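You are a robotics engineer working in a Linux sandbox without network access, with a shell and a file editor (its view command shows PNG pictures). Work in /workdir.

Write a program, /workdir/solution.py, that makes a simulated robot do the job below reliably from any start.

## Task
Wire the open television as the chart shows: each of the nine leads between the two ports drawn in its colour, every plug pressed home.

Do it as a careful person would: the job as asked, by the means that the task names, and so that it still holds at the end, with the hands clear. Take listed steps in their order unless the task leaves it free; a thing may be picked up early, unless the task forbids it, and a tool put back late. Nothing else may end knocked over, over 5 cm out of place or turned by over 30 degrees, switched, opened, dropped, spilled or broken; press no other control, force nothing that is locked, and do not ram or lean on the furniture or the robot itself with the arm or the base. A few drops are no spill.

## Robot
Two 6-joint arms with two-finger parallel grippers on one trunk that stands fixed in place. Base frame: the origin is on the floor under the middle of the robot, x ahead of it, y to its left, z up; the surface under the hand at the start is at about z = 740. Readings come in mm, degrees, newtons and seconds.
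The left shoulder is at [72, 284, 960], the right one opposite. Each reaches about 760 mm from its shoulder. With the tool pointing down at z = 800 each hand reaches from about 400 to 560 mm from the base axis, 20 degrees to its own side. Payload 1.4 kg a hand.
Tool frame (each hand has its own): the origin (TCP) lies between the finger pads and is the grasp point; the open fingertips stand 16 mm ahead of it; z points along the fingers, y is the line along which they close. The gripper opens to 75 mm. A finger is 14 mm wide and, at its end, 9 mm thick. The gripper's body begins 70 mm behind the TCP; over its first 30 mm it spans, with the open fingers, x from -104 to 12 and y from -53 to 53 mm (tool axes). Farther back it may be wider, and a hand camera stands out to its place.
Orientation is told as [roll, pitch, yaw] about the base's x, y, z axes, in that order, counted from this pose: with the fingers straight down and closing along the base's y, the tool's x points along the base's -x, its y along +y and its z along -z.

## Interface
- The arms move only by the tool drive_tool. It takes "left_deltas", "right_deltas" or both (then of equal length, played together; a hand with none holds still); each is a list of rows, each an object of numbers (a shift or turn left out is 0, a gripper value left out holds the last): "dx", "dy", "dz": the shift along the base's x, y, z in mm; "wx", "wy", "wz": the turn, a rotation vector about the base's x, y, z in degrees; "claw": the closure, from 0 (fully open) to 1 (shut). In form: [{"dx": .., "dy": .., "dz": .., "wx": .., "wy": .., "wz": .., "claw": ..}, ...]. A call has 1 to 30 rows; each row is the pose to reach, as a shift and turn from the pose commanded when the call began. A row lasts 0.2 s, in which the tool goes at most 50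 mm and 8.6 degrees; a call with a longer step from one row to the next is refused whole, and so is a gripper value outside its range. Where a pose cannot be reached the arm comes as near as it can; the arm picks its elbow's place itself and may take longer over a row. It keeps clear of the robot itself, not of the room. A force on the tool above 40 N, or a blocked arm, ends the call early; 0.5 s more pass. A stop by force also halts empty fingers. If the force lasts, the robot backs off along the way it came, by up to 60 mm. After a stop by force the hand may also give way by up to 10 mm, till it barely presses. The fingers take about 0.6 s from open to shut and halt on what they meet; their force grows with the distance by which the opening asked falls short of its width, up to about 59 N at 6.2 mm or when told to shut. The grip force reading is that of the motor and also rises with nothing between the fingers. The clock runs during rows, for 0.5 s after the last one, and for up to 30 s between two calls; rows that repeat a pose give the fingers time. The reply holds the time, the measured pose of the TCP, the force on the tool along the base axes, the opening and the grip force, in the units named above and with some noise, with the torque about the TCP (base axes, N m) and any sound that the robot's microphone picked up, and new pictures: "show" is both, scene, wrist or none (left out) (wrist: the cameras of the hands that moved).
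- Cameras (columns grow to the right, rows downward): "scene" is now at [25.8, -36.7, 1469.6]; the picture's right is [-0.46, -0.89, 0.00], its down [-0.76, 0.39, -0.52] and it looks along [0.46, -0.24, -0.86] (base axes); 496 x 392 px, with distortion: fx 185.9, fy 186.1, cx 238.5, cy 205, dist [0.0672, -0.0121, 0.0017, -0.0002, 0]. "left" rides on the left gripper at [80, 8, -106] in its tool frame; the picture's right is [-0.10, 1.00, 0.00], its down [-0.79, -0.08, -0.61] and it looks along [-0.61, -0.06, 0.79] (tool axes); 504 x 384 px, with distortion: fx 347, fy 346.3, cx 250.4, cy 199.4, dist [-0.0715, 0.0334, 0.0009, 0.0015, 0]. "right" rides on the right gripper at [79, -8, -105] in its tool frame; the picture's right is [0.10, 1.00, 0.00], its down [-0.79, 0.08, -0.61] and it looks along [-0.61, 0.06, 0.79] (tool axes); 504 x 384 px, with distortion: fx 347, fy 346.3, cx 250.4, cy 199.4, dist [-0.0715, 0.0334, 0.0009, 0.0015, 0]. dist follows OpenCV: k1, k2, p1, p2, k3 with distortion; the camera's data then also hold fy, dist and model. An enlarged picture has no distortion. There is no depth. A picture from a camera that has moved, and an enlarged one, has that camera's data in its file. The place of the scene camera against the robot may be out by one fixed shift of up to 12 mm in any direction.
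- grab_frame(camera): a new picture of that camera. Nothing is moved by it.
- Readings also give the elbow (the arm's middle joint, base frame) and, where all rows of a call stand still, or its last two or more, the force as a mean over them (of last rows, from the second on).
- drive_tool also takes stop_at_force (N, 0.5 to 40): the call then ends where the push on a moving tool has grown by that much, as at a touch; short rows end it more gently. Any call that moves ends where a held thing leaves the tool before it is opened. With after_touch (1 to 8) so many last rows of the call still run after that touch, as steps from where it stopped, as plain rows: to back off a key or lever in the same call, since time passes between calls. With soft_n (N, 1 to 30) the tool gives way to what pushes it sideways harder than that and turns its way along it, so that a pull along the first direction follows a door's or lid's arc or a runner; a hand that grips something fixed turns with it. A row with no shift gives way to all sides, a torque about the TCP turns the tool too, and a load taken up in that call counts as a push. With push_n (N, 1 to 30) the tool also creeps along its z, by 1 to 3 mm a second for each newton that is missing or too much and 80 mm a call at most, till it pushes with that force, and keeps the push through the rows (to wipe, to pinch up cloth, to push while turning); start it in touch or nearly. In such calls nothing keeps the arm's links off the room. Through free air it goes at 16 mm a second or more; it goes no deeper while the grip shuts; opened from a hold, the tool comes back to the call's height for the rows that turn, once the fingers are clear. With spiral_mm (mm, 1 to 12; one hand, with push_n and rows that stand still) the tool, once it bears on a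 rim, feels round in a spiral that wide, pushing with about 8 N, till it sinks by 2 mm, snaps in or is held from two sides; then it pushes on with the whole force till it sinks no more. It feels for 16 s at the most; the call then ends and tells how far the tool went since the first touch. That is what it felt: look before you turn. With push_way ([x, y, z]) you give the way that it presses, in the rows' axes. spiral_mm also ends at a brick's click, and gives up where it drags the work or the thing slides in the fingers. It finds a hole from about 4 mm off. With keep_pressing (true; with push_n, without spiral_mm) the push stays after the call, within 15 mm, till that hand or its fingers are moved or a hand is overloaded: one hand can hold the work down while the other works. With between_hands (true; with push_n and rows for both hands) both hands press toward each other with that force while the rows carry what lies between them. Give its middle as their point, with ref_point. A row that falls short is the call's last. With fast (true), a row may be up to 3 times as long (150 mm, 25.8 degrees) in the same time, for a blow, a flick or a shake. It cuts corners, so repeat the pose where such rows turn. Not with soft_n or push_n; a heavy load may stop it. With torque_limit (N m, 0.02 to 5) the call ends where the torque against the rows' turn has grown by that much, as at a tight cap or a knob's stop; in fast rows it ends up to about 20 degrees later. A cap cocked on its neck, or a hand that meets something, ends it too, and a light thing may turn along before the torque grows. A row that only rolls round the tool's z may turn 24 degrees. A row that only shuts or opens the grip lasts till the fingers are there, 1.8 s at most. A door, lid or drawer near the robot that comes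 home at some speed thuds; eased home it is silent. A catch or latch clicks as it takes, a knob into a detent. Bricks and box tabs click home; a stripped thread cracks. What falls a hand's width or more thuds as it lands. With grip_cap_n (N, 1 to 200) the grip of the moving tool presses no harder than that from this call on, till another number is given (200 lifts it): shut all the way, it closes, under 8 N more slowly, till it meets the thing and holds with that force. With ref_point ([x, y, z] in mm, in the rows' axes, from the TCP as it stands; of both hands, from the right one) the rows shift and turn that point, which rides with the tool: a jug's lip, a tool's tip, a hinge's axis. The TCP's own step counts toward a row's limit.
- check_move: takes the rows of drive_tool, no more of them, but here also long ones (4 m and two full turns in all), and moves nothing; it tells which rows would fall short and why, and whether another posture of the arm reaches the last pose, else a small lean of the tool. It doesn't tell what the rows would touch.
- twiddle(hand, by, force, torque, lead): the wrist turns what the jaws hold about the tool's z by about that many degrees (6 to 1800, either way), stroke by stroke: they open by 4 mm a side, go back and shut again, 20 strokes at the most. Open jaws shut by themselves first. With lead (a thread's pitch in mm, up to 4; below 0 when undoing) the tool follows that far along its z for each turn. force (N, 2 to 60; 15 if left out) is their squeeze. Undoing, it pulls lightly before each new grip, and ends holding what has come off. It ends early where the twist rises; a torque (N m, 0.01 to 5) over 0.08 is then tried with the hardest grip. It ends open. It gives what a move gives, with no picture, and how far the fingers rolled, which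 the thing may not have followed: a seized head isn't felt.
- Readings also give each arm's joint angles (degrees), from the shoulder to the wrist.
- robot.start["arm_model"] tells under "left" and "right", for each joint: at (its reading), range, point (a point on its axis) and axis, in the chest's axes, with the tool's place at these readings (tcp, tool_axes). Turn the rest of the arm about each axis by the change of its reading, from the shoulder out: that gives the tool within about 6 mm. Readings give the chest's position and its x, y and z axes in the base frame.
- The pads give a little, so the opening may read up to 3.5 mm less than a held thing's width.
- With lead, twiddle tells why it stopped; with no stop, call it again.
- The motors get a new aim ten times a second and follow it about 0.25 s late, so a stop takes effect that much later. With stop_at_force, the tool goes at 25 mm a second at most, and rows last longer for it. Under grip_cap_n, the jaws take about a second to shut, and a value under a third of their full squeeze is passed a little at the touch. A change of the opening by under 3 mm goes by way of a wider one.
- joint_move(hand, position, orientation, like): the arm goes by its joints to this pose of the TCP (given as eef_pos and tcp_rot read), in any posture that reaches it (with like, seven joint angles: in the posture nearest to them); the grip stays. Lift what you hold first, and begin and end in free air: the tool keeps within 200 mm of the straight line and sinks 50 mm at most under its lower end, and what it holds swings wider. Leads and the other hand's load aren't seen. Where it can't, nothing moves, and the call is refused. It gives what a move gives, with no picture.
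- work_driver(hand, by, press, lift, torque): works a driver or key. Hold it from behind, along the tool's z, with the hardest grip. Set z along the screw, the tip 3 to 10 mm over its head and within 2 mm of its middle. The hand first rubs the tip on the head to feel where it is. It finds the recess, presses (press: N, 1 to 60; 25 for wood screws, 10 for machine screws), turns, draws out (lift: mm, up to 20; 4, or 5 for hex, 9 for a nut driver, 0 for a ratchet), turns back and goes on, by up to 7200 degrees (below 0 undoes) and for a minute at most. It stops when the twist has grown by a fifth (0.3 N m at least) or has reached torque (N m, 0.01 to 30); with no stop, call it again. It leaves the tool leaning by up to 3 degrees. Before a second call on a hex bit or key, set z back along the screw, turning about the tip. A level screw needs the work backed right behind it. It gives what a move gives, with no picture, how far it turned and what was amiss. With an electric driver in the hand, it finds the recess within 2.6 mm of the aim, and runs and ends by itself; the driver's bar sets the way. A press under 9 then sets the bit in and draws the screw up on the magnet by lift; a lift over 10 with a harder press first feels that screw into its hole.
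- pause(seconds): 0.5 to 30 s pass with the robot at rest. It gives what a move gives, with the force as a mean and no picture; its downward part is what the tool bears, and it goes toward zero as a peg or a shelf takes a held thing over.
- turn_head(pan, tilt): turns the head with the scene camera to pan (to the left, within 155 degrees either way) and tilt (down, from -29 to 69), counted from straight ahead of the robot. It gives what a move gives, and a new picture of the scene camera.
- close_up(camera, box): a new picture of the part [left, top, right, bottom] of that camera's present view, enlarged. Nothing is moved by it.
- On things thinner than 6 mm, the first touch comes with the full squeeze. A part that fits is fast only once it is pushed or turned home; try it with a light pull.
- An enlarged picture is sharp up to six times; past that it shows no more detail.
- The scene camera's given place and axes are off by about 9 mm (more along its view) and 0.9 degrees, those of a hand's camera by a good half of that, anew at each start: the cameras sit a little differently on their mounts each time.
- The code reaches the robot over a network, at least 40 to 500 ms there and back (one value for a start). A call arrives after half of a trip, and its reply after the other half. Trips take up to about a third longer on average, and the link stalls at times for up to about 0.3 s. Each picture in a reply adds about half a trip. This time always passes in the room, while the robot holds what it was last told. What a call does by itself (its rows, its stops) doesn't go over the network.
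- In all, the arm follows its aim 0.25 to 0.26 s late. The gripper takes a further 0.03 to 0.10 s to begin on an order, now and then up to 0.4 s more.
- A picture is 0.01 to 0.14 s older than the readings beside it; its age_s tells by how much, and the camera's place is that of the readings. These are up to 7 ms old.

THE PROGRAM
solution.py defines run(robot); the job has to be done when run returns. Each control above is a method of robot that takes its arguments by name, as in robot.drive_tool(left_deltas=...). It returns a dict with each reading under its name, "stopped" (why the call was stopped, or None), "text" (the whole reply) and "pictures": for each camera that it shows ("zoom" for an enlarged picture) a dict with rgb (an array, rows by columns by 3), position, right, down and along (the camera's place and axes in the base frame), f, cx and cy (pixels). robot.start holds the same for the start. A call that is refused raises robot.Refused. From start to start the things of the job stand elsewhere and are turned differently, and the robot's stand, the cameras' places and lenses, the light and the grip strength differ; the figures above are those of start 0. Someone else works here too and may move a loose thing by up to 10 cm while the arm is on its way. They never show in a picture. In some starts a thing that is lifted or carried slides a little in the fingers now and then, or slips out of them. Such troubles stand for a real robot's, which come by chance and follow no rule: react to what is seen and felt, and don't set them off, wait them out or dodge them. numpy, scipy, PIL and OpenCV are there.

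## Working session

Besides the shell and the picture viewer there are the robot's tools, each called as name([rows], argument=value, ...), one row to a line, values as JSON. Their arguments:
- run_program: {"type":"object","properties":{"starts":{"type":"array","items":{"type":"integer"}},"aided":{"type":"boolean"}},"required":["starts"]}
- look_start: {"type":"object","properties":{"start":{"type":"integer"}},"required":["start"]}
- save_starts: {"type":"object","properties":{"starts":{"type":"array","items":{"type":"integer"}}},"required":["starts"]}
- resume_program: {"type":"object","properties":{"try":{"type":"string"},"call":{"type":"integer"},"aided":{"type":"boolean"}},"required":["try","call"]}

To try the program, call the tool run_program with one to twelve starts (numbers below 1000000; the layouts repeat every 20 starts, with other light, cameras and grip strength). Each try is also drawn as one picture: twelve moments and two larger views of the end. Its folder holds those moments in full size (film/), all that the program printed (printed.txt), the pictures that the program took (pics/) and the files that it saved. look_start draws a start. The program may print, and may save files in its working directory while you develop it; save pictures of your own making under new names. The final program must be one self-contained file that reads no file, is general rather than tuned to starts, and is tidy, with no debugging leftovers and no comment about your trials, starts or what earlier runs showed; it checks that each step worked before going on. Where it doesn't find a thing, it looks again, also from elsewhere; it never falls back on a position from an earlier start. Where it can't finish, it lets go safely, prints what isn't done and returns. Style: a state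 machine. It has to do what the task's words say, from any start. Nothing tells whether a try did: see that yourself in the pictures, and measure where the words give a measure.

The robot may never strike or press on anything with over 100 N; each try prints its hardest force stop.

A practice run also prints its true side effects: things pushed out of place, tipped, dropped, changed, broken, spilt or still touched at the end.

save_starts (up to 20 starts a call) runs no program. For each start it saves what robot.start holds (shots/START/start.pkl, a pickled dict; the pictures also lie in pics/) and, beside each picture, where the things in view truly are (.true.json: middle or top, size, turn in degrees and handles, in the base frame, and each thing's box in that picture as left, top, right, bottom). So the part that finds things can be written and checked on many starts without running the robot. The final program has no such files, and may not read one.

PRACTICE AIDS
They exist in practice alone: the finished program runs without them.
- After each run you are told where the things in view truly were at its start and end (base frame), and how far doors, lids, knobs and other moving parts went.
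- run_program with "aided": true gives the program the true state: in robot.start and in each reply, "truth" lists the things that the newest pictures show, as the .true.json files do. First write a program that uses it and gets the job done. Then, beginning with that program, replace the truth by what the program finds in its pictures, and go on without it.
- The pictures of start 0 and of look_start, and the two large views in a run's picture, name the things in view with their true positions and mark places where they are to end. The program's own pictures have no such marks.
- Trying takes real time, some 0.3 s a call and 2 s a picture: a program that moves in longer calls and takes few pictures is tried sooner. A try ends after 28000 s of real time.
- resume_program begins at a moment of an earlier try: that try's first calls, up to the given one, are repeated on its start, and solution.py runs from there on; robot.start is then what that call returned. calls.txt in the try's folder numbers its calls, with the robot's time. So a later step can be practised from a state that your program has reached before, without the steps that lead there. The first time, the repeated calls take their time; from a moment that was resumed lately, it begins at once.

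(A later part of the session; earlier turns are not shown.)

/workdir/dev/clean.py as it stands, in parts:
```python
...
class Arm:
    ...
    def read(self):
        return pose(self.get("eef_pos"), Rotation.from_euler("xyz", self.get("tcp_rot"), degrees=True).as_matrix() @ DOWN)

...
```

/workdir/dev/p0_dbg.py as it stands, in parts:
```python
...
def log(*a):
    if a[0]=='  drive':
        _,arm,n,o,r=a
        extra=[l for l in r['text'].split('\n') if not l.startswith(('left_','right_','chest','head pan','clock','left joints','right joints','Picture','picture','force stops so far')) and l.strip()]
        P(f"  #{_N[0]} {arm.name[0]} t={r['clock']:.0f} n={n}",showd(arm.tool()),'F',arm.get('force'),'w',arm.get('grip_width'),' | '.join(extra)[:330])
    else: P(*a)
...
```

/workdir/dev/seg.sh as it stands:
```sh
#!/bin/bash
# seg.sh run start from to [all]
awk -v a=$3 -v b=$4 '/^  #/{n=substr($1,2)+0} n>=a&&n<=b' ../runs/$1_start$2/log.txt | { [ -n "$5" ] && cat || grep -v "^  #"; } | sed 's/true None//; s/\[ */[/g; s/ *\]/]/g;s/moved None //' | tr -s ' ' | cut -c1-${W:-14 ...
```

```bash
cd /workdir/dev; ls ../runs/063_start219 | head -20; grep -n "pop" ../runs/063_start219/log.txt | cut -c1-200 | head -5; W=170 ./seg.sh 063 219 945 1032 all | head -150
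```

```text
calls.txt
film
film.png
k0048lying.pkl
k0051lying.pkl
k0053lying.pkl
k0074held.pkl
k0086close.pkl
k0088close.pkl
k0090close.pkl
k0092close.pkl
k0098held.pkl
k0106held.pkl
k0109held.pkl
k0109slot.pkl
k0120held.pkl
k0125held.pkl
k0127close.pkl
k0129close.pkl
k0131close.pkl
1305:  #982 l t=2189 n=21 [101.7 -39.8  57.6  -0.3 -17.   -0.3] F [-0.3  0.2  1.9] w 12.8 heard: pop
1306:  #982 r t=2189 n=21 [ 166.9 -209.4   66.8   12.3   17.   -70.5] F [-2.5 -1.2  0.1] w 9.5 heard: pop
1458:stands 1090 {'snap': 16, 'pop': 1} pin14*=1.00 pin17*=1.00 bro3*=0.99 bro7*=0.96 whi10*=0.97 whi9*=1.00 blu13*=1.00 blu16*=1.00 red2*=1.00 red6*=1.00 pur12*=1.00 pur15*=1.00 yel1*=0.96 yel5*=0.59
1475:  #1105 l t=2449 n=11 [ -4.1  78.3  61.7   5.8 -12.8  -7.7] F [ 1.1 -1.7 -1.2] w 9.9 heard: pop
 #945 r t=2100 n=20 [77.7 -238.7 79.1 23. 22.9 -88.9] F [-0.4 0.2 1.2] w 9.5 
 truth standing []
STATE take orange 2100.1
angle 18
 #946 l t=2106 n=24 [98.6 54.9 144.6 -22.3 -21.7 -87.5] F [-0.4 0.9 0.9] w 49.6 
sight left 20 [0.2 0.9 -5.3 -0.2 1.3 0.2] 0.83
 #948 l t=2110 n=8 [70.1 -32.7 64.7 -22.6 -22.2 -88.1] F [0.6 -0.2 0.4] w 49.6 
sight left 0 [-3.3 -2.8 5.5 -0.6 -1.8 -0.6] 0.58
 #950 l t=2113 n=11 [69.3 -33.9 57.1 -22.6 -22. -87.8] F [0.6 -0.7 -1.] w 35.9 
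 #951 l t=2116 n=11 [70.3 -33.5 56.5 -21.9 -21.9 -87.8] F [-0.4 0.2 -0.1] w 35.9 
 close 952 [73.2 -71.7 -17.7] tilt 15.56 hd -83.45 moved [-5.6 3.2 0.7 -1.4 -5.6 -7.5] sh 0.75 true 15
 wrong 0.0
 #953 l t=2123 n=12 [69.1 -48.4 29.6 -24.4 -27.2 -79.9] F [3. -2.2 -1.] w 35.9 
 #954 l t=2126 n=11 [70.1 -48. 28.8 -24.3 -27.2 -79.7] F [0.6 0.3 0.2] w 35.9 
 close 955 [79. -66.2 -17.7] tilt 16.31 hd -67.11 moved [4.5 6.5 -1.3 -4.5 -0.1 2.9] sh 0.27 true 15
 #956 l t=2130 n=11 [71.3 -55.2 16.6 -24.3 -27.2 -79.9] F [-0.1 0.8 0.3] w 35.9 
 close 957 [72.1 -69.7 -17.7] tilt 15.43 hd -75.5 moved [2. -0.8 -0.6 -2.1 0.2 -0.7] sh 0.44 true 15
 #958 l t=2135 n=12 [69.7 -58.3 10.3 -22.4 -28.6 -79.1] F [0.6 0.4 0.3] w 35.9 
 close 959 [71.7 -68.1 -17.7] tilt 16.37 hd -75.36 moved [1.5 -0.1 -0.4 -0.1 -0.9 0.3] sh 0.34 true 15
SETBACK take its plug isn't where it should be
STATE recover orange 2135.1
 #961 l t=2138 n=1 [69.8 -58.3 10.2 -22.4 -28.6 -79.] F [0.2 -0.5 -0.1] w 52.8 
 #962 l t=2141 n=9 [66.4 -43.3 148.1 -22.3 -28.3 -79.1] F [0. 0.5 -1.1] w 52.8 
STATE resume orange 2141.1
STATE take orange 2141.1
angle 18
 #963 l t=2147 n=25 [101.7 53.7 146.1 -21.7 -22.4 -87.5] F [0.8 0.6 0.8] w 49.7 
sight left 20 [3.2 2.8 -5.2 0.6 1.9 0.6] 0.84
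 #965 l t=2151 n=8 [71.4 -34.8 65.1 -22.3 -22.8 -88.] F [-1.1 2.6 0.5] w 49.7 
sight left 0 [-3.3 -2.6 4.8 -0.6 -1.9 -0.7] 0.57
 #967 l t=2155 n=11 [71.1 -34.3 57.3 -22.1 -22.4 -87.9] F [0.6 0.3 -0.5] w 35.6 
 #968 l t=2158 n=11 [68.6 -33.8 54.5 -22. -21.9 -87.9] F [-0.6 0.7 -0.5] w 35.6 
 close 969 [73.5 -72.1 -17.7] tilt 15.08 hd -81.15 moved [-6.1 3.5 0.8 -1.9 -5.1 -8.1] sh 0.85 true 15
 wrong 0.0
 #970 l t=2164 n=12 [70.2 -49.3 29. -23.5 -27.5 -79.2] F [0.7 -0.9 -0.6] w 35.6 
 close 971 [72. -66.6 -17.7] tilt 15.26 hd -86.46 moved [5.5 -0.7 -1.5 1.4 -0.1 0.7] sh 0.52 true 15
 #972 l t=2169 n=11 [71.1 -50.3 17.1 -24.7 -26.4 -80.] F [-0.8 0.6 -0.2] w 35.6 
 close 973 [73.9 -65.5 -17.7] tilt 15.76 hd -69.38 moved [0.7 2.1 -0.2 -4.6 -0.3 -3.5] sh 0.49 true 15
 #974 l t=2173 n=12 [70.3 -54.4 9.9 -20.7 -29.8 -76.3] F [-1. -0.4 -0.8] w 35.6 
 close 975 [71.9 -62.9 -17.7] tilt 14.24 hd -75.51 moved [2.9 -1.4 -0.9 1.8 1.3 1.8] sh 0.54 true 15
 #976 l t=2177 n=1 [70. -54.7 10.1 -20.8 -29.7 -76.3] F [-1.3 2.1 -0.7] w 13.4 
 #977 l t=2178 n=1 [69.9 -54.5 9.9 -20.8 -29.7 -76.3] F [-0.4 1. 0.9] w 12.8 
STATE carry orange 2178.3
 #979 l t=2180 n=2 [68.2 -52.8 22.6 -20.8 -29.4 -76.4] F [0.1 -0.5 -2.3] w 12.8 
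 #979 r t=2180 n=2 [75.5 -238.2 90.8 22.9 23.3 -89.] F [-0.1 0. -1.4] w 9.5 
 #980 l t=2182 n=5 [49. -105.4 26.8 -20.1 -28.8 -76.8] F [-0.5 4.3 -3.] w 12.8 
 #980 r t=2182 n=5 [54.2 -295.6 99.2 23. 23.6 -89.] F [0.5 0.1 -1.9] w 9.5 
 held 981 a 17.19 grip [2.9 0.5 11.4] moved [-0. 0.4 0.8] sh 0.6 tilt 15.35 true 13
bearing [-70. 20. 0.] 4.0
bearing [-85. 30. 0.] 3.24
bearing [-100. 20. 0.] 3.51
bearing [-85. 20. 0.] 3.75
bearing [-70. 20. 0.] 4.0
 #982 l t=2189 n=21 [101.7 -39.8 57.6 -0.3 -17. -0.3] F [-0.3 0.2 1.9] w 12.8 heard: pop
 #982 r t=2189 n=21 [166.9 -209.4 66.8 12.3 17. -70.5] F [-2.5 -1.2 0.1] w 9.5 heard: pop
STATE insert orange 2188.6
 #984 l t=2192 n=11 [102.8 -36.1 47. 0.3 -17.3 -0.1] F [-1.4 1.1 -0.5] w 12.8 
sight left 20 [-1.4 0.9 1.3 -0.1 1.1 1.] 0.71
 #986 l t=2196 n=11 [103. -36. 39.4 0.3 -17.2 -0.2] F [-1.1 0.2 -0.1] w 12.8 
sight left 0 [-0.3 0.5 -0.3 -0. -0.1 -0.1] 0.78
 held 988 a 13.84 grip [3.5 -0.5 11.7] moved [-0.5 -1.1 0.4] sh 0.52 tilt 3.41 
 held 988 a 13.84 grip [3.5 -0.4 11.7] moved [-0. 0.2 0.] sh 0.43 tilt 3.4 
 lean 0 26.02
 #989 l t=2202 n=11 [104.5 -36.3 37. 0.4 -13.8 -0.2] F [-0.8 -0.2 -0.2] w 12.8 
 #990 l t=2205 n=11 [104.8 -37.2 37.1 0.4 -13.9 0.] F [-1.3 1.5 0.2] w 12.8 
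 held 991 a 13.66 grip [3.5 -0.4 11.6] moved [-0.1 0.2 -0.] sh 0.47 tilt 0.34 
 slot 991 [0.5 0.1 0.4] sh 0.68
 #992 l t=2209 n=12 [106.1 -37. 35.8 -0.2 -14.1 -0.] F [-0.8 0.5 3.3] w 12.8 
 land [1.7 -1.6 6.5]
 #993 l t=2211 n=1 [106.3 -36.9 36.1 -0.2 -14.1 -0.] F [-0.6 0.3 2.] w 12.8 
 #994 l t=2214 n=12 [106.6 -37.6 35.6 -0.6 -14.2 -0.1] F [1.5 -0.6 3.1] w 12.8 
 land [2.2 -2.3 6.3]
 #995 l t=2215 n=1 [106.2 -37.5 35.9 -0.8 -14.3 -0.2] F [3.6 -2.7 0.8] w 12.8 
 #996 l t=2219 n=12 [107.5 -36.9 35.2 -0.6 -14.6 0.1] F [0.6 -0.4 3.2] w 12.8 
 land [3.3 -1.7 5.9]
 #997 l t=2220 n=4 [107.8 -36.4 28.1 -0.3 -14.9 0.1] F [-0.1 0.2 2.3] w 12.8 
 press 3 -2.0 14
 #998 l t=2223 n=7 [110.2 -36.6 23.5 -0.4 -15.3 0.1] F [-1.1 2.6 17.8] w 13.3 
 press 14.0 -6.62 14
 #999 l t=2224 n=4 [110.3 -36.5 23.2 -0.4 -15.5 0.2] F [-1. 0.5 20.8] w 12.8 
 press 20 -6.92 14
 #1000 l t=2226 n=3 [109.7 -36.5 25.7 -0.3 -15.3 0.3] F [2.2 -1.6 -1.5] w 12.8 
 press 2 -4.41 14
 MISS touched -2.0 now [5.9 -1.1 -4.4]
 miss 1001 [109.9 -37.1 -4.4] tilt 1.72 hd -17.04 sh 0 
 #1002 l t=2228 n=2 [108.6 -34.7 29.9 -0. -15.1 0.4] F [0.7 -0.6 -0.9] w 12.8 
 #1004 l t=2230 n=2 [107.5 -33.5 43.2 0.3 -14.9 0.3] F [-0.3 -0.4 -1.8] w 12.8 
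 held 1005 a 6.6 grip [4.3 0.6 10.3] moved [-2.1 1. -0.1] sh 0.73 tilt 8.32 
 lean 0 26.3
 #1006 l t=2235 n=12 [106.9 -36.7 37.7 -0.5 -7. 0.1] F [-0.9 -0.2 1.3] w 12.8 
 #1007 l t=2238 n=11 [107.2 -37.2 37.5 -0.6 -6.8 0.] F [1.8 -1.3 2.8] w 12.8 
 held 1008 a 6.53 grip [4.3 0.6 10.3] moved [-0. 0. -0.] sh 0.62 tilt 0.6 
 slot 1008 [0.5 -0.3 0.3] sh 0.57
 #1009 l t=2242 n=13 [107.5 -37.3 36.9 -0.7 -6.8 -0.1] F [0.3 0.9 6.3] w 12.8 
 land [0.5 -1. 8.9]
 #1010 l t=2243 n=1 [108. -36.9 37. -0.7 -6.8 0.] F [0.2 0.2 3.9] w 12.8 
 #1011 l t=2247 n=12 [108.2 -38.1 36.8 -0.8 -7. 0.] F [0.3 0.3 5.7] w 12.8 
 land [1.3 -1.9 8.8]
 #1012 l t=2248 n=1 [108.3 -38.1 36.9 -0.9 -7. 0.] F [-0.1 -0.5 4.5] w 12.8 
 #1013 l t=2251 n=12 [108.8 -37.9 36.7 -1.1 -7. 0.2] F [-2. 2. 4.1] w 12.8 
 land [1.9 -1.8 8.7]
 #1014 l t=2253 n=4 [109.2 -38.1 36.4 -1.1 -7.1 0.2] F [-0.1 -0.3 9.4] w 12.8 
 press 3 7.58 14
 MISS touched 7.58 now [2.3 -2. 7.6]
 miss 1015 [106.3 -38. 7.6] tilt 1.19 hd -61.68 sh 0 
 #1016 l t=2255 n=3 [106.6 -35.1 39.8 -0.5 -6.2 0.2] F [4. -3.2 -0.5] w 12.8 
 #1018 l t=2257 n=2 [105.7 -34.5 50.8 -0.3 -6.1 0.2] F [0.1 -0.9 -1.5] w 12.8 
 held 1019 a 8.48 grip [1.1 0.1 15.8] moved [0.2 -0.3 0.1] sh 0.67 tilt 2.39 
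 held 1019 a 21.77 grip [0.2 0.2 15.2] moved [3.3 -0.1 -1.2] sh 0.7 tilt 15.69 
 lean 0 27.78
 #1020 l t=2262 n=12 [101.8 -32.9 36.9 0.1 -8.4 -0.] F [3. -3.4 2.] w 12.8 
 #1021 l t=2265 n=11 [102.1 -35.4 37.4 0.4 -8.3 -0.1] F [1. 0.4 -0.4] w 12.8 
 held 1022 a 8.34 grip [1.1 0.2 15.8] moved [-0.1 0. -0.] sh 0.67 tilt 0.49 
 slot 1022 [0.2 -0.3 0.1] sh 0.94
 #1023 l t=2269 n=12 [101.6 -35.6 36.6 0.3 -8.1 -0.2] F [-0.7 0.9 1.5] w 12.8 
 land [-1.3 0.8 3.7]
 #1024 l t=2270 n=1 [102.4 -36.1 38.6 0.4 -8. -0.1] F [-1.9 2.3 -0.7] w 12.8 
 #1025 l t=2274 n=12 [102.9 -36.7 36.4 0.2 -8.1 -0.2] F [0.3 0.2 1.4] w 12.8 
 land [0. -0.3 3.5]
 #1026 l t=2276 n=4 [103.4 -36. 34.9 0.1 -8.2 -0.1] F [-1.9 1.4 4.5] w 12.8 
 press 3 1.17 14
 MISS touched 1.17 now [0.6 0.3 1.2]
 miss 1027 [104.6 -35.7 1.2] tilt 0.23 hd 121.64 sh 0 
 #1028 l t=2278 n=3 [102.2 -36.2 41.4 0.3 -7.9 -0.3] F [0.7 -1.8 -1.] w 12.8 
 #1030 l t=2280 n=2 [101.8 -35.6 55.4 0.5 -7.8 -0.3] F [0.1 0. -1.1] w 12.8 
 held 1031 a 10.37 grip [-0.1 0.2 18.] moved [0.7 0. -0.1] sh 0.7 tilt 2.58 
 held 1031 a 22.49 grip [-0.5 0.1 16.9] moved [3.5 -0.1 -1.5] sh 0.74 tilt 14.66 
 lean 0 29.28
 #1032 l t=2285 n=11 [100.6 -36.5 41.1 0.4 -10.2 0.] F [0.3 0.5 -0.4] w 12.8 
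 held 1033 a 10.39 grip [-0.1 0.1 17.9] moved [0. 0. -0.] sh 0.67 tilt 0.51 
 slot 1033 [-1.7 0.2 -1.3] sh 0.43
```

```bash
cd /workdir/dev; cat p0_dbg.py p8_dbg.py; grep -h "tray\|drawn\|drag" ../runs/063_start212/log.txt | cut -c1-200 | head -40
```

```text
import numpy as np,pickle
np.set_printoptions(precision=1,suppress=True,linewidth=200)
def show(T): return np.r_[T[:3,3],turn_of(T[:3,:3])].round(1)
def showd(T): return np.r_[T[:3,3],turn_of(T[:3,:3]@DOWN)].round(1)
_LOG=None;_N=[0];_TRUTH=[[]]
def P(*a):
    global _LOG
    if _LOG is None: _LOG=open('log.txt','w')
    print(*[round(float(v),2) if isinstance(v,(float,np.floating)) else v for v in a],file=_LOG,flush=True)
def log(*a):
    if a[0]=='  drive':
        _,arm,n,o,r=a
        extra=[l for l in r['text'].split('\n') if not l.startswith(('left_','right_','chest','head pan','clock','left joints','right joints','Picture','picture','force stops so far')) and l.strip()]
        P(f"  #{_N[0]} {arm.name[0]} t={r['clock']:.0f} n={n}",showd(arm.tool()),'F',arm.get('force'),'w',arm.get('grip_width'),' | '.join(extra)[:330])
    else: P(*a)
def trs(col): return [(np.round(t['centre'],1).tolist(),t['yaw'],t.get('tilt')) for t in _TRUTH[0] if t['name']==col+' plug']
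def near_truth(arm,col):
    ts=trs(col);p=arm.read()[:3,3]
    return min(ts,key=lambda t:norm(t[0]-p)) if ts else None
def dbg_truth(rig,lead,tag): P('  truth',tag,trs(lead.colour))
def dbg_keep(arm,pic,tag,lead,T,share,guess=None,socket=None):
    t=near_truth(arm,lead.colour);tool=arm.tool()
    import cv2
    pickle.dump(dict(n=_N[0],tag=tag,col=lead.colour,w=lead.width,P=T,share=share,guess=guess,socket=socket,T=pic.T,tool=tool,mount=arm.mount,held=arm.held,base=arm.rig.base,truth=t,opening=float(arm.get('grip_width')),f=pic.f,c=pic.c,mask=cv2.imencode('.png',pic.mask)[1],jpg=cv2.imencode('.jpg',pic.rgb,[cv2.IMWRITE_JPEG_QUALITY,96,cv2.IMWRITE_JPEG_SAMPLING_FACTOR,cv2.IMWRITE_JPEG_SAMPLING_FACTOR_444])[1]),open(f'k{_N[0]:04d}{tag}.pkl','wb'))
    if tag=='held': W=tool@T;P('  held',_N[0],'a',angle_of(T),'grip',apply(T,GRIP_POINT),'moved',show(inv(guess)@T)[:3],'sh',share,'tilt',np.degrees(np.arccos(-W[2,2])),'true',t and t[2])
    elif tag=='slot': P('  slot',_N[0],T[:3,3],'sh',share)
    else: P('  '+tag,_N[0],T[:3,3],'tilt',np.degrees(np.arccos(-T[2,2])),'hd',heading(T[:3,2]),'moved',None if guess is None else show(inv(guess)@T),'sh',share,'true',t and t[2])
def dbg_look(arm,tag,lead,socket):
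    pic=arm.look(np.vstack([mouth(socket)+lattice([-9,9],[-13,13],[0]),round_plug(arm.plug(),3)]));dbg_keep(arm,pic,tag,lead,arm.plug(),0,None,socket)
def dbg_over(rig): rig.look(lattice([-40,250],[-250,340],[0]))
ONLY=None
def dbg_choose(job):
    global _SEED
    _SEED=int(job.rig.robot.start['pictures']['scene']['rgb'].astype(int).sum())
    if ONLY:
        for l in job.leads: l.setbacks=0 if l.colour in ONLY(_SEED) else 99
    P('base',show(inv(job.rig.base)),'mounts',job.left.mount_share,job.right.mount_share,[l.colour for l in job.leads if not l.setbacks])
def dbg_seated(arm,lead):
    if arm.name=='left' and lead.seated and norm(arm.tool()[:3,3]-mouth(lead.seated[-1]))<70:
        socket=lead.seated[-1];G=seated_plug(socket);pic=arm.look(round_plug(G,8))
        dbg_keep(arm,pic,'seated',lead,G,0,None,socket)
def dbg_stands(job,pic):
    P('stands',_N[0],dict(job.rig.sounds),' '.join(f"{l.colour[:3]}{s}{'*' if s in l.seated else ''}={stands_in(pic,l,s):.2f}" for l in job.leads for s in l.sockets))
    pickle.dump(dict(T=pic.T,f=pic.f,c=pic.c,n=_N[0],seated={l.colour:list(l.seated) for l in job.leads}),open(f's{_N[0]:04d}.pkl','wb'))
_NOTE=[None]
def dbg_note(x=None):
    if x is not None: _NOTE[0]=np.array(x)
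    return _NOTE[0]
def dbg_skip(lead): return lead.setbacks>=99
def dbg_tray(job): P('  tray truth',[(t['name'][:3],t['centre']) for t in _TRUTH[0] if t['name'].endswith('lead')][:3])
def dbg_hang(left,right,lead,tag):
    rig=left.rig;c=(left.tool()[:3,3]+right.tool()[:3,3])/2
    if tag!='free':
        left.look()
    P('  hang',tag,_N[0],'R',apply(inv(rig.base),right.tool()[:3,3]),'L',apply(inv(rig.base),left.tool()[:3,3]),trs(lead.colour))
def dbg_map(arm,pic,lead,grid,like):
    import cv2
    at=np.unravel_index(like.argmax(),like.shape);im=pic.rgb.copy();P('  hanging',_N[0],grid[at],like.max(),trs(lead.colour))
    for p in (grid[at],grid[0,0],grid[0,-1],grid[-1,0],grid[-1,-1]): cv2.circle(im,tuple(pic.project(p).astype(int).tolist()),7,(255,0,255),1)
    cv2.imwrite(f'h{_N[0]:04d}.jpg',im[:260,60:440,::-1])
_call=Rig.call
def call(self,control,**k):
    _N[0]+=1;r=_call(self,control,**k)
    if 'truth' in r: _TRUTH[0]=r['truth']
    return r
Rig.call=call
STATE draw_tray None 11.3
drawn 0.0
  tray truth [('yel', [393.0, -123.0, 746.0]), ('blu', [391.0, -158.0, 746.0]), ('bro', [389.0, -193.0, 746.0])]
   drag 50.0 [ 1.4 -0.2 14.1] [-0.8  0.5  7.5]
   drag 46.21 [32.6 -0.3 16.2] [ 4.4 -0.4 10.1]
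   drag 30.71 [37.1 -0.7 16.8] [ 3.3 -0.1  9.8]
   drag 14.12 [40.5 -0.9 17.3] [ 3.9 -1.3  9.6]
   drag 12.52 [53.  -1.1 18.1] [ 5.5 -1.9 11.1]
   drag -3.07 [49.9 -1.8 17.7] [ 4.7 -0.3 13.4]
STATE draw_tray None 70.4
drawn 28.41
  tray truth [('yel', [364.0, -124.0, 746.0]), ('blu', [362.0, -159.0, 746.0]), ('bro', [359.0, -194.0, 746.0])]
   drag 21.59 [ 1.3  0.  14.5] [-0.7 -0.1  8.9]
   drag 18.11 [32.8 -1.1 16.8] [3.2 0.8 9.1]
   drag 15.91 [48.7 -1.  18. ] [ 5.1 -0.8  9.7]
   drag -0.81 [47.9 -0.9 17.6] [ 4.1 -0.4 11.4]
STATE draw_tray None 116.0
drawn 44.91
  tray truth [('yel', [347.0, -123.0, 746.0]), ('blu', [345.0, -158.0, 746.0]), ('bro', [343.0, -193.0, 746.0])]
```

```bash
cd /workdir/dev; cat lp.py; python - <<'E'
import re
s=open('p2_tv.py').read()
print(s[:2500])
E
ls ../runs/063_start219/pics | awk -F_ '$1>=925 && $1<=1000' | tr '\n' ' '
```

```text
# lp.py RUN s:call ... -> montage of the pictures taken by those calls
import sys,glob,json,re,cv2,numpy as np
def picof(run,s,n):
    d=f'/workdir/runs/{run}_start{s}';k=0
    calls=[l.split() for l in open(d+'/calls.txt') if l[0].isdigit()]
    idx=[int(c[0]) for c in calls if c[3] in('grab_frame','close_up','turn_head')]
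    fs=[f for f in sorted(glob.glob(d+'/pics/*.png'),key=lambda f:int(f.split('/')[-1].split('_')[0])) if not f.split('/')[-1].startswith('000')]
    return fs[[i for i,v in enumerate(idx) if v<=n][-1]]
if __name__=='__main__':
    ims=[]
    for a in sys.argv[2:]:
        s,n=a.split(':');f=picof(sys.argv[1],s,int(n));im=cv2.resize(cv2.imread(f),(378,288),interpolation=cv2.INTER_AREA);cv2.putText(im,a+' '+f.split('/')[-1],(4,16),0,.5,(0,255,255),1,cv2.LINE_AA);ims.append(im)
    while len(ims)%4: ims.append(0*ims[0])
    cv2.imwrite('a.png',np.vstack([np.hstack(ims[i:i+4]) for i in range(0,len(ims),4)]))


# ---------------------------------------------------------------- the television
# The set's frame: x away from its speakers' edge, y along that edge, z = 0 at the ports' tops.

BOARD_Z = -11.5
GREEN, AMBER, BLUE = (-0.45, 0.75, -0.3), (0.55, 0.15, -0.7), (-0.55, -0.15, 0.7)
BLACK, WHITE = (-0.33, -0.33, -0.33), (0.33, 0.33, 0.33)
BOARDS = [  # x from, x to, y from, y to, z, colour against the chassis
    (54.2, 184.2, -54, 116, BOARD_Z, GREEN),
    (54, 184.5, 155.8, 306, BOARD_Z, AMBER),
    (201, 229.5, 222.6, 279, BOARD_Z, WHITE),
    (200.5, 230.5, 56, 186, BOARD_Z, GREEN),
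    (201.5, 230.3, -69, -19, BOARD_Z, BLUE),
    (92, 176.4, -94, -70, BOARD_Z, AMBER),
    (-17, 9, 62, 114, BOARD_Z, GREEN),
    (-19.2, 19.2, -88.2, 16, -13.5, BLACK),
    (-19.2, 19.2, 153.8, 258, -13.5, BLACK),
    (-16.3, 16.3, 268.5, 324.5, -13.5, BLACK),
]
SOCKETS = np.array([  # x, y and the width of the plug that fits
    (0, 0, 11), (-4, 80, 11), (0, 170, 11), (0, 286, 14), (70, 6, 11), (70, 52, 11),
    (70, 98, 11), (70, 284, 14), (104, -36, 14), (124, 98, 18), (124, 174, 18), (152, -82, 14),
    (168, -6, 14), (168, 58, 18), (166, 284, 11), (215, -50, 14), (215, 128, 18), (215, 244, 11),
], float)
SLOT_DEPTH, SLOT_PLAY = 5.6, 2.4  # a slot's size along x; how much narrower than its plug's body it is


def board_edges():
    edges = Edges()
    for *outline, colour in BOARDS:
        edges.rectangle(*outline, colour, gap=7, trim=3)
    return edges.done()


def slot_edges(sockets, gap=2.5):
    edges = Edges()
    for x, y, width in sockets:
        a, b = SLOT_DEPTH / 2 + 0.25, (width - SLOT_PLAY) / 2 + 0.25
        edges.rectangle(x - a, x + a, y - b, y + b, 0, BLACK, gap, trim=0.8)
    return edges.done()


SET_MIDDLE = np.array([105, 116, BOARD_Z])
SET_CORNERS = lattice([-35, 245], [-108, 340], [-49, 0])
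BOARD_EDGES = board_edges()
SET_EDGES = np.vstack([BOARD_EDGES, slot_edges(SOCKETS)])


def search_set(pic, T, reach, yaws, cell=2.0):
    """Slides and turns the set in its own plane to where the boards' colours fit best. Gives the score and the pose."""
    low, high = np.array([-25.0, -100.0]), np.array([237.0, 330.0])
    shape = tuple(((high - low) / cell).astype(int))
    model = np.zeros((*shape, 3), np.float32)
    for x0, x1, y0, y1, _, colour in BOARDS:
        (i0, j0), (i1, j1) = np.round((np.array([[x0, y0], [x1, y1]]) - low) / cell).astype(int)
        model[i0:i1, j0:j1] = colour

    def detail(image):
        return cv2.GaussianBlur(image, (0, 0
930_zoom.json 930_zoom.png 932_left.json 932_left.png 934_left.json 934_left.png 935_zoom.json 935_zoom.png 938_zoom.json 938_zoom.png 943_zoom.json 943_zoom.png 945_zoom.json 945_zoom.png 947_zoom.json 947_zoom.png 950_zoom.json 950_zoom.png 955_zoom.json 955_zoom.png 957_zoom.json 957_zoom.png 959_zoom.json 959_zoom.png 961_zoom.json 961_zoom.png 970_scene.json 970_scene.png 971_zoom.json 971_zoom.png 972_scene.json 972_scene.png 973_zoom.json 973_zoom.png 975_right.json 975_right.png 977_zoom.json 977_zoom.png 980_zoom.json 980_zoom.png 982_zoom.json 982_zoom.png 987_right.json 987_right.png 989_right.json 989_right.png 991_right.json 991_right.png 993_right.json 993_right.png 994_right.json 994_right.png 995_zoom.json 995_zoom.png 997_right.json 997_right.png 999_right.json 999_right.png 
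```

```bash
cd /workdir/dev; python pops.py 2>&1 | tail -30; cat pops.py
```

```text
Traceback (most recent call last):
  File "/workdir/dev/pops.py", line 2, in <module>
    for d in sorted(glob.glob(f'/workdir/runs/{sys.argv[1]}_start*')):
                                               ~~~~~~~~^^^
IndexError: list index out of range
import glob,re,sys
for d in sorted(glob.glob(f'/workdir/runs/{sys.argv[1]}_start*')):
    s=d.split('start')[-1];meet=a=None;o=[];cur=None
    for l in open(d+'/log.txt'):
        if l.startswith('STATE'):
            _,st,col,t=l.split()
            if st=='carry': first=True
            if st=='hand_over':
                if cur: o.append(cur+' ok');cur=None
                first=False
        if l.startswith('meeting'): meet=re.sub(r'\s+',' ',l[8:l.index(']')+1])
        m=re.match(r'  held \d+ a (\S+)',l)
        if m: a=float(m[1])
        if l.startswith('SEATED') and first: cur=f"{col[:3]} {meet} a{a:.0f}"
        if l.startswith('SETBACK') and cur: o.append(cur+' POP');cur=None
    print(s,' | '.join(o))
```

```bash
cd /workdir/dev; python lp.py 063 219:947 219:949 219:952 219:955 219:964 219:966 219:969 219:975 219:978 219:981 219:983 219:985 219:987 219:1001 219:1090 219:944; for r in 05[0-9] 06[0-3]; do :; done; for d in ../runs/0[56][0-9]_start*; do awk -v d=${d##*/} '/^STATE/{st=$2" "$3} /heard:.*pop/{if(st!~/unplug/ && last!=$1){print d, st, $1; last=$1}}' $d/log.txt 2>/dev/null; done; ls ../runs | cut -d_ -f1 | uniq -c | tail -15 | tr '\n' ' '
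```

```text
052_start63 hand_over purple #694
052_start63 recover purple #720
052_start73 carry orange #835
052_start79 insert pink #170
053_start11 insert yellow #254
053_start13 insert white #263
053_start3 insert yellow #266
053_start4 insert purple #272
054_start0 insert yellow #100
054_start11 insert brown #100
054_start12 insert brown #121
054_start17 insert yellow #119
054_start3 insert green #114
054_start4 insert red #134
054_start9 insert brown #115
055_start0 insert yellow #130
055_start11 insert orange #123
055_start12 insert orange #139
055_start13 insert purple #145
055_start2 insert orange #204
055_start3 insert purple #136
055_start4 insert red #166
055_start5 insert yellow #136
055_start7 insert blue #151
055_start9 insert orange #135
063_start219 carry orange #982
      1 047       1 048       6 049       1 050       2 051      12 052      12 053      12 054      10 055      12 056       3 057      12 058      12 061      12 062      12 063 
```

View /workdir/dev/a.png

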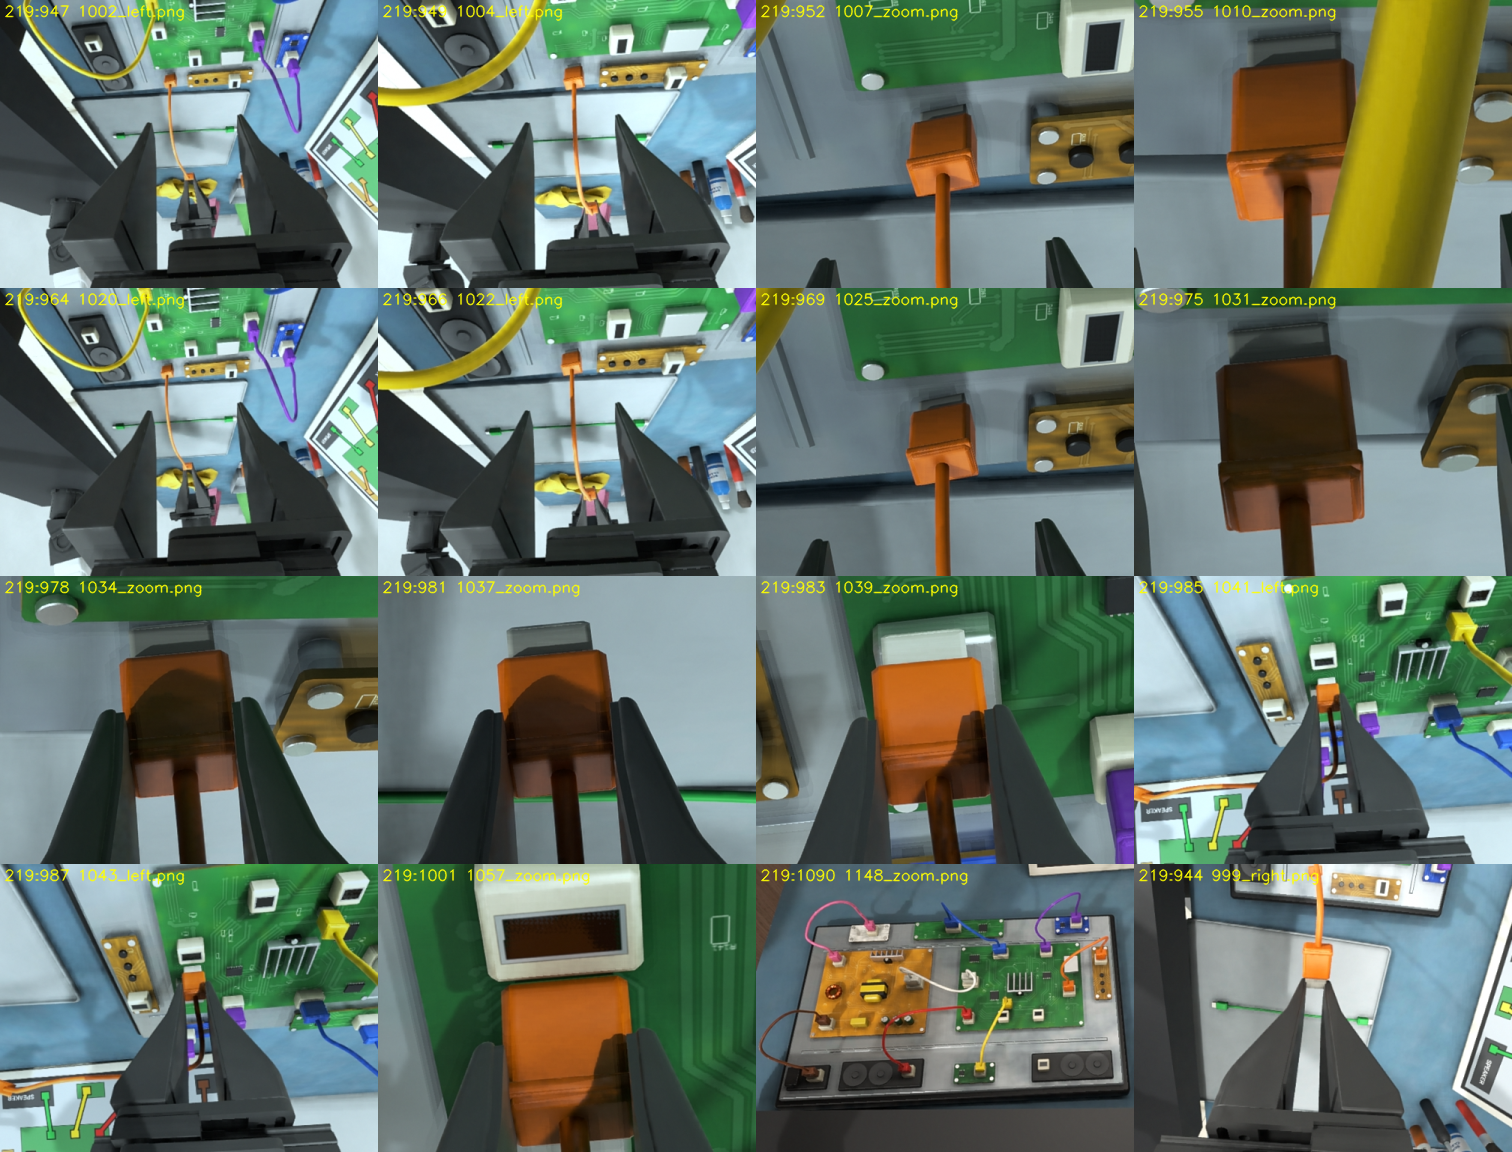

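```bash
cd /workdir/dev; ls ../runs/063_start212 | grep -v pkl; cat ../runs/063_start212/printed.txt | tail -5; cat > yaw.py <<'E'
import glob,re,sys,numpy as np
from scipy.spatial.transform import Rotation as R
for run in sys.argv[1:]:
  for d in sorted(glob.glob(f'/workdir/runs/{run}_start*')):
    L=open(d+'/log.txt').read().split('\n');o=[]
    for i,l in enumerate(L):
        if l.startswith('STATE carry ') and l.split()[2] in('orange','green','yellow'):
            ls=[x for x in L[i:i+12] if re.match(r'  #\d+ l',x)][:2]
            if len(ls)<2: continue
            v=[[np.array(g.split(),float) for g in re.findall(r'\[([^\]]*)\]',x)[:2]] for x in ls]
            Rm=R.from_rotvec(v[0][0][3:],degrees=True).as_matrix()@np.diag([-1,1,-1]);cam=v[0][0][:3]+Rm@[80,8,-106]-[0,0,13]
            o.append(f"{l.split()[2][:3]} cam {cam.round().astype(int)} F {v[1][1][1]:.1f} {v[1][1][2]:.1f}")
    print(d[-12:],' | '.join(o))
E
python yaw.py 052 058 061 063 | cut -c1-230
```

```text
calls.txt
film
film.png
log.txt
pics
printed.txt
solution.py
time cap
/052_start60 yel cam [51 75 76] F 0.0 1.6
/052_start63 
/052_start64 
/052_start65 
/052_start67 yel cam [ 58  48 114] F -1.5 1.5
/052_start68 
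/052_start69 yel cam [ 59  38 118] F -0.4 0.9 | ora cam [ 62  49 103] F -0.6 -0.1
/052_start71 yel cam [ 58  31 118] F -1.3 -0.4
/052_start73 yel cam [ 59  47 104] F 0.7 0.2 | ora cam [47 57 81] F -1.4 0.7
/052_start77 
/052_start78 yel cam [73 53 91] F 0.7 1.6
/052_start79 yel cam [69 71 92] F 0.0 2.3
058_start100 gre cam [43 45 77] F 6.3 0.8
058_start102 
058_start103 ora cam [36 68 49] F 3.6 0.3
058_start104 gre cam [50 56 75] F 8.1 -0.5
058_start105 
058_start107 gre cam [ 53  41 102] F 6.3 -0.5
058_start109 
058_start111 
058_start112 yel cam [45 54 64] F 1.8 0.8
058_start113 
058_start117 
058_start119 gre cam [64 64 66] F 3.0 -0.3
061_start102 gre cam [69 54 80] F 6.3 0.0
061_start113 yel cam [56 42 93] F 6.0 -0.8
061_start417 
061_start418 
061_start419 
061_start420 gre cam [54 40 94] F 6.5 -0.4
061_start424 
061_start439 
061_start444 
061_start449 
061_start451 
061_start453 
063_start200 yel cam [ 62  40 101] F 2.5 -0.1 | ora cam [61 53 84] F 6.6 -0.3 | gre cam [ 49  40 101] F 7.7 0.0 | gre cam [47 53 88] F 4.1 0.9
063_start202 yel cam [70 51 81] F 1.9 0.3 | ora cam [74 67 54] F 5.3 0.4 | gre cam [69 45 96] F 4.4 -0.2 | gre cam [67 51 83] F 5.1 -0.3
063_start204 yel cam [62 55 70] F 2.8 0.5 | ora cam [64 64 59] F 4.7 -0.8 | gre cam [ 62  39 100] F 8.0 -1.6
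063_start207 yel cam [71 50 88] F 7.0 -0.4 | ora cam [61 64 70] F 4.6 -0.2 | gre cam [ 70  43 102] F -2.7 -0.2 | gre cam [67 54 86] F 6.8 -1.1
063_start209 yel cam [ 70  45 100] F 3.9 -0.2 | ora cam [46 51 78] F 5.0 0.9 | gre cam [64 55 87] F 5.3 -0.5 | gre cam [61 59 85] F 3.8 0.7
063_start211 yel cam [45 41 97] F -1.7 0.3 | ora cam [52 67 63] F 5.9 -0.7 | gre cam [ 65  33 113] F 3.8 0.7
063_start212 yel cam [70 50 78] F 5.0 0.9 | ora cam [77 59 63] F 2.8 0.0 | gre cam [74 47 84] F 3.3 -0.4 | gre cam [74 46 81] F 5.4 0.0
063_start213 yel cam [52 48 85] F 3.5 -0.1 | ora cam [52 54 68] F 2.7 0.2 | gre cam [62 45 97] F 5.2 0.2 | gre cam [62 42 95] F 3.9 0.2 | gre cam [48 23 68] F 2.2 0.8
063_start214 yel cam [46 58 64] F 3.4 -1.3 | ora cam [68 65 58] F 3.6 0.6 | gre cam [66 56 71] F 5.2 0.6 | gre cam [69 48 78] F 4.6 -0.6
063_start217 yel cam [ 49  36 104] F 5.8 -1.0 | ora cam [58 62 60] F 4.5 -1.4 | gre cam [ 68  36 102] F 9.1 0.6 | gre cam [ 66  42 102] F 4.3 -0.2
063_start218 yel cam [76 58 60] F 4.4 0.8 | ora cam [66 61 51] F 0.0 1.9 | gre cam [70 48 73] F 4.4 -1.0 | gre cam [71 46 72] F 5.5 0.1
063_start219 yel cam [63 68 74] F 2.5 0.2 | ora cam [49 71 55] F 4.3 -3.0
```

```bash
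cd /workdir/dev; for s in 207 213 212 209; do echo $s; grep "^set " ../runs/063_start$s/log.txt | awk 'NR%3==1' | tr -s ' ' | cut -c1-60 | tr '\n' ';'; echo; grep "^found" ../runs/063_start$s/log.txt | tail -9 | tr -s ' '| sed 's/array//g' | cut -c1-110; tail -22 ../runs/063_start$s/log.txt | grep "drag"; done; cat ../runs/06[13]_start*/log.txt | grep "^picked" | tr -d '[]' | awk '{print int($4+0.5)}' | sort -n | uniq -c | tr '\n' ' '
```

```text
207
set 0 [250.4 -56. 779.9 -0.2 -0.6 8.6] 0.75;set 0 [250.4 -56. 779.9 -0.2 -0.7 8.6] 0.76;set 0 [250.4 -56. 780. -0.2 -0.6 8.6] 0.75;set 0 [250.4 -56. 780. -0.2 -0.6 8.6] 0.73;set 0 [250.4 -56.1 779.6 -0.1 -0.7 8.6] 0.72;set 0 [250.3 -55.9 779.9 -0.2 -0.6 8.6] 0.73;set 0 [250.3 -55.9 779.3 -0.1 -0.7 8.6] 0.72;set 0 [250. -56. 780.1 -0.2 -0.6 8.5] 0.71;
found pink 1.89 [([ 0.9, -129.3, -316.7, -39.5, 170. ]), ([ 1.3, 112.3, -361.3, -39.5, -10. ])]
found brown 2.1 [([ 1.2, -109.8, -214.7, -39.5, 170. ]), ([ 1.3, 130.3, -259.3, -39.5, -10. ])]
found white 1.88 [([ 0.9, -123.3, -283.7, -39.5, 170. ]), ([ 1.1, 121.3, -329.8, -39.5, -10. ])]
found blue 2.21 [([ 1.2, -103.8, -180.2, -39.5, 170. ]), ([ 1.3, 139.3, -226.3, -39.5, -10. ])]
found red 1.76 [([ 1.3, 97.2, -430.6, -39.5, -11. ]), ([ 0. , -148.6, -382.8, -39.5, 169. ])]
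found purple 1.83 [([ 0.9, -133.8, -352.7, -39.5, 170. ]), ([ 1.3, 104.8, -395.8, -39.5, -10. ])]
found yellow 2.07 [([ 1.1, -96.3, -148.7, -39.5, 170. ]), ([ 1.2, 146.8, -194.8, -39.5, -10. ])]
found orange 1.7 [([ 1.2, 88.2, -469.8, -39.5, -12. ]), ([ 0. , -156.8, -417.8, -39.5, 168. ])]
found green 2.09 [([ 1.2, -115.8, -250.7, -39.5, 170. ]), ([ 1.3, 124.3, -296.8, -39.5, -10. ])]
   drag 42.01 [ 1.9  0.  13.7] [-2.3  1.   9.5]
   drag 36.41 [-27.5   1.5  14.7] [-3.9 -0.7  8.1]
   drag 8.28 [-19.4   0.7  14. ] [-6.7 -0.1  8.1]
   drag -6.04 [-13.4  -0.1  13.7] [-4.9  0.8  6.9]
213
set 0 [225.6 11.9 786. -0.3 -0.4 -7. ] 0.66;set 0 [225.6 12. 785.8 -0.3 -0.4 -7. ] 0.66;set 0 [225.7 12.1 785.7 -0.3 -0.4 -7. ] 0.66;set 0 [225.7 12.2 785.8 -0.4 -0.4 -7. ] 0.66;set 0 [225.7 12.2 785.6 -0.3 -0.4 -7. ] 0.66;set 0 [225.6 12.2 785.8 -0.4 -0.4 -7. ] 0.66;set 0 [225.9 12.4 784.9 -0.3 -0.5 -7. ] 0.67;set 0 [225.8 12.1 785.3 -0.3 -0.4 -7. ] 0.67;
found pink 1.78 [([ 1.3, 254.8, -329.3, -39.5, 8. ]), ([ 0. , 6.9, -364.1, -39.5, -172. ])]
found brown 1.72 [([ 1.2, 241.4, -226.1, -39.5, 7. ]), ([ 0. , -7.2, -256.6, -39.5, -173. ])]
found white 1.49 [([ 0.7, 13.2, -329.8, -39.5, -170. ]), ([ 0.9, 253.3, -294.2, -39.5, 10. ])]
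found blue 1.74 [([ 1.2, 233.8, -191.3, -39.5, 8. ]), ([ 0. , -14.1, -226.1, -39.5, -172. ])]
found red 1.72 [([ 1.2, 266.9, -401.8, -39.5, 6. ]), ([ 0. , 17.9, -428. , -39.5, -174. ])]
found purple 1.76 [([ 1.3, 259.3, -363.8, -39.5, 8. ]), ([ 0. , 11.4, -398.6, -39.5, -172. ])]
found yellow 1.68 [([ 1.2, 230.9, -157.1, -39.5, 7. ]), ([ 0. , -17.7, -187.6, -39.5, -173. ])]
found orange 1.69 [([ 1.2, 271.4, -433.3, -39.5, 6. ]), ([ 0. , 22.4, -459.5, -39.5, -174. ])]
found green 1.79 [([ 1. , 7.2, -290.8, -39.5, -170. ]), ([ 1.3, 244.3, -255.2, -39.5, 10. ])]
212
set 0 [282.5 47.8 775.2 -1.4 -0.6 1.1] 0.66;set 0 [282.6 47.7 774.9 -1.4 -0.7 1.1] 0.66;set 0 [282.5 47.7 775. -1.4 -0.7 1.1] 0.66;set 0 [282.8 47.9 774.7 -1.5 -0.7 1. ] 0.66;set 0 [282.8 48. 773.9 -1.4 -0.6 1. ] 0.69;set 0 [282.7 48.2 774.5 -1.5 -0.6 1. ] 0.7;set 0 [282.6 48.2 774.1 -1.4 -0.6 1. ] 0.71;set 0 [282.5 48.1 774.1 -1.3 -0.6 1. ] 0.72;
found pink 2.08 [([ 1.2, 166.5, -331.5, -39.5, 0. ]), ([ 1.3, -74. , -319.5, -39.5, 180. ])]
found brown 2.09 [([ 1.2, 175.5, -229.5, -39.5, 0. ]), ([ 1.2, -66.5, -217.5, -39.5, 180. ])]
found white 2.04 [([ 1.1, 173.8, -302.8, -39.5, -10. ]), ([ 1.1, -71. , -286.5, -39.5, 180. ])]
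found blue 2.11 [([ 1.2, 178.5, -193.5, -39.5, 0. ]), ([ 1.2, -63.5, -183. , -39.5, 180. ])]
found red 2.06 [([ 1.2, 163.3, -403.3, -39.5, -10. ]), ([ 1.2, -78.5, -387. , -39.5, 180. ])]
found purple 2.14 [([ 1.2, 166.3, -368.8, -39.5, -10. ]), ([ 1.3, -77. , -352.5, -39.5, 180. ])]
found yellow 2.05 [([ 1.1, 180. , -157.5, -39.5, 0. ]), ([ 1.2, -63.5, -148.5, -39.5, 180. ])]
found orange 2.09 [([ 1.2, 161.8, -434.8, -39.5, -10. ]), ([ 1.2, -80. , -420. , -39.5, 180. ])]
found green 2.13 [([ 1.2, -69.5, -250.5, -39.5, 180. ]), ([ 1.3, 172.5, -259.5, -39.5, 0. ])]
209
set 0 [206.1 -23.2 786.8 -0.5 -0.1 2.1] 0.7;set 0 [205.7 -23.2 787.6 -0.6 -0. 2. ] 0.7;set 0 [206.1 -23.2 787. -0.5 -0. 2.1] 0.7;set 0 [205.9 -23.2 787. -0.6 -0.1 2.1] 0.68;set 0 [205.8 -23.2 787.5 -0.7 -0.1 2.1] 0.65;set 0 [205.8 -23.1 787.2 -0.7 -0.2 2.1] 0.64;set 0 [205.7 -23. 787.7 -0.8 -0.1 2. ] 0.64;set 0 [205.7 -23. 788.1 -0.8 -0.1 2.1] 0.63;
found pink 2.08 [([ 1.1, -39.5, -325.5, -39.5, 180. ]), ([ 1.3, 207. , -331.5, -39.5, 0. ])]
found brown 2.21 [([ 1.2, -36.5, -222. , -39.5, 180. ]), ([ 1.2, 210. , -228. , -39.5, 0. ])]
found white 1.9 [([ 1. , 209.8, -304.3, -39.5, -10. ]), ([ 1.1, -39.5, -292.5, -39.5, 180. ])]
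found blue 2.17 [([ 1.2, -35. , -186. , -39.5, 180. ]), ([ 1.3, 211.5, -192. , -39.5, 0. ])]
found red 2.05 [([ 1.1, -42.5, -396. , -39.5, 180. ]), ([ 1.2, 204. , -402. , -39.5, 0. ])]
found purple 2.11 [([ 1.1, -41. , -363. , -39.5, 180. ]), ([ 1.2, 205.5, -373.5, -39.5, 0. ])]
found yellow 2.11 [([ 1.1, -32. , -153. , -39.5, 180. ]), ([ 1.2, 216. , -160.5, -39.5, 0. ])]
found orange 1.82 [([ 0.9, -42.5, -432. , -39.5, 180. ]), ([ 1.2, 200.8, -446.8, -39.5, -10. ])]
found green 2.22 [([ 1.3, -36.5, -259.5, -39.5, 180. ]), ([ 1.3, 210. , -265.5, -39.5, 0. ])]
   drag 32.68 [ 1.3 -0.3 14.2] [-1.3  0.6 10.6]
   drag 29.17 [-30.2  -0.1  15.7] [-5.6  0.   8.8]
   drag 0.58 [-21.6  -0.2  15.3] [-4.6 -0.1  6.1]
      1 11      12 12       7 13       9 14       9 15      44 16      26 17      21 18       2 19 
```

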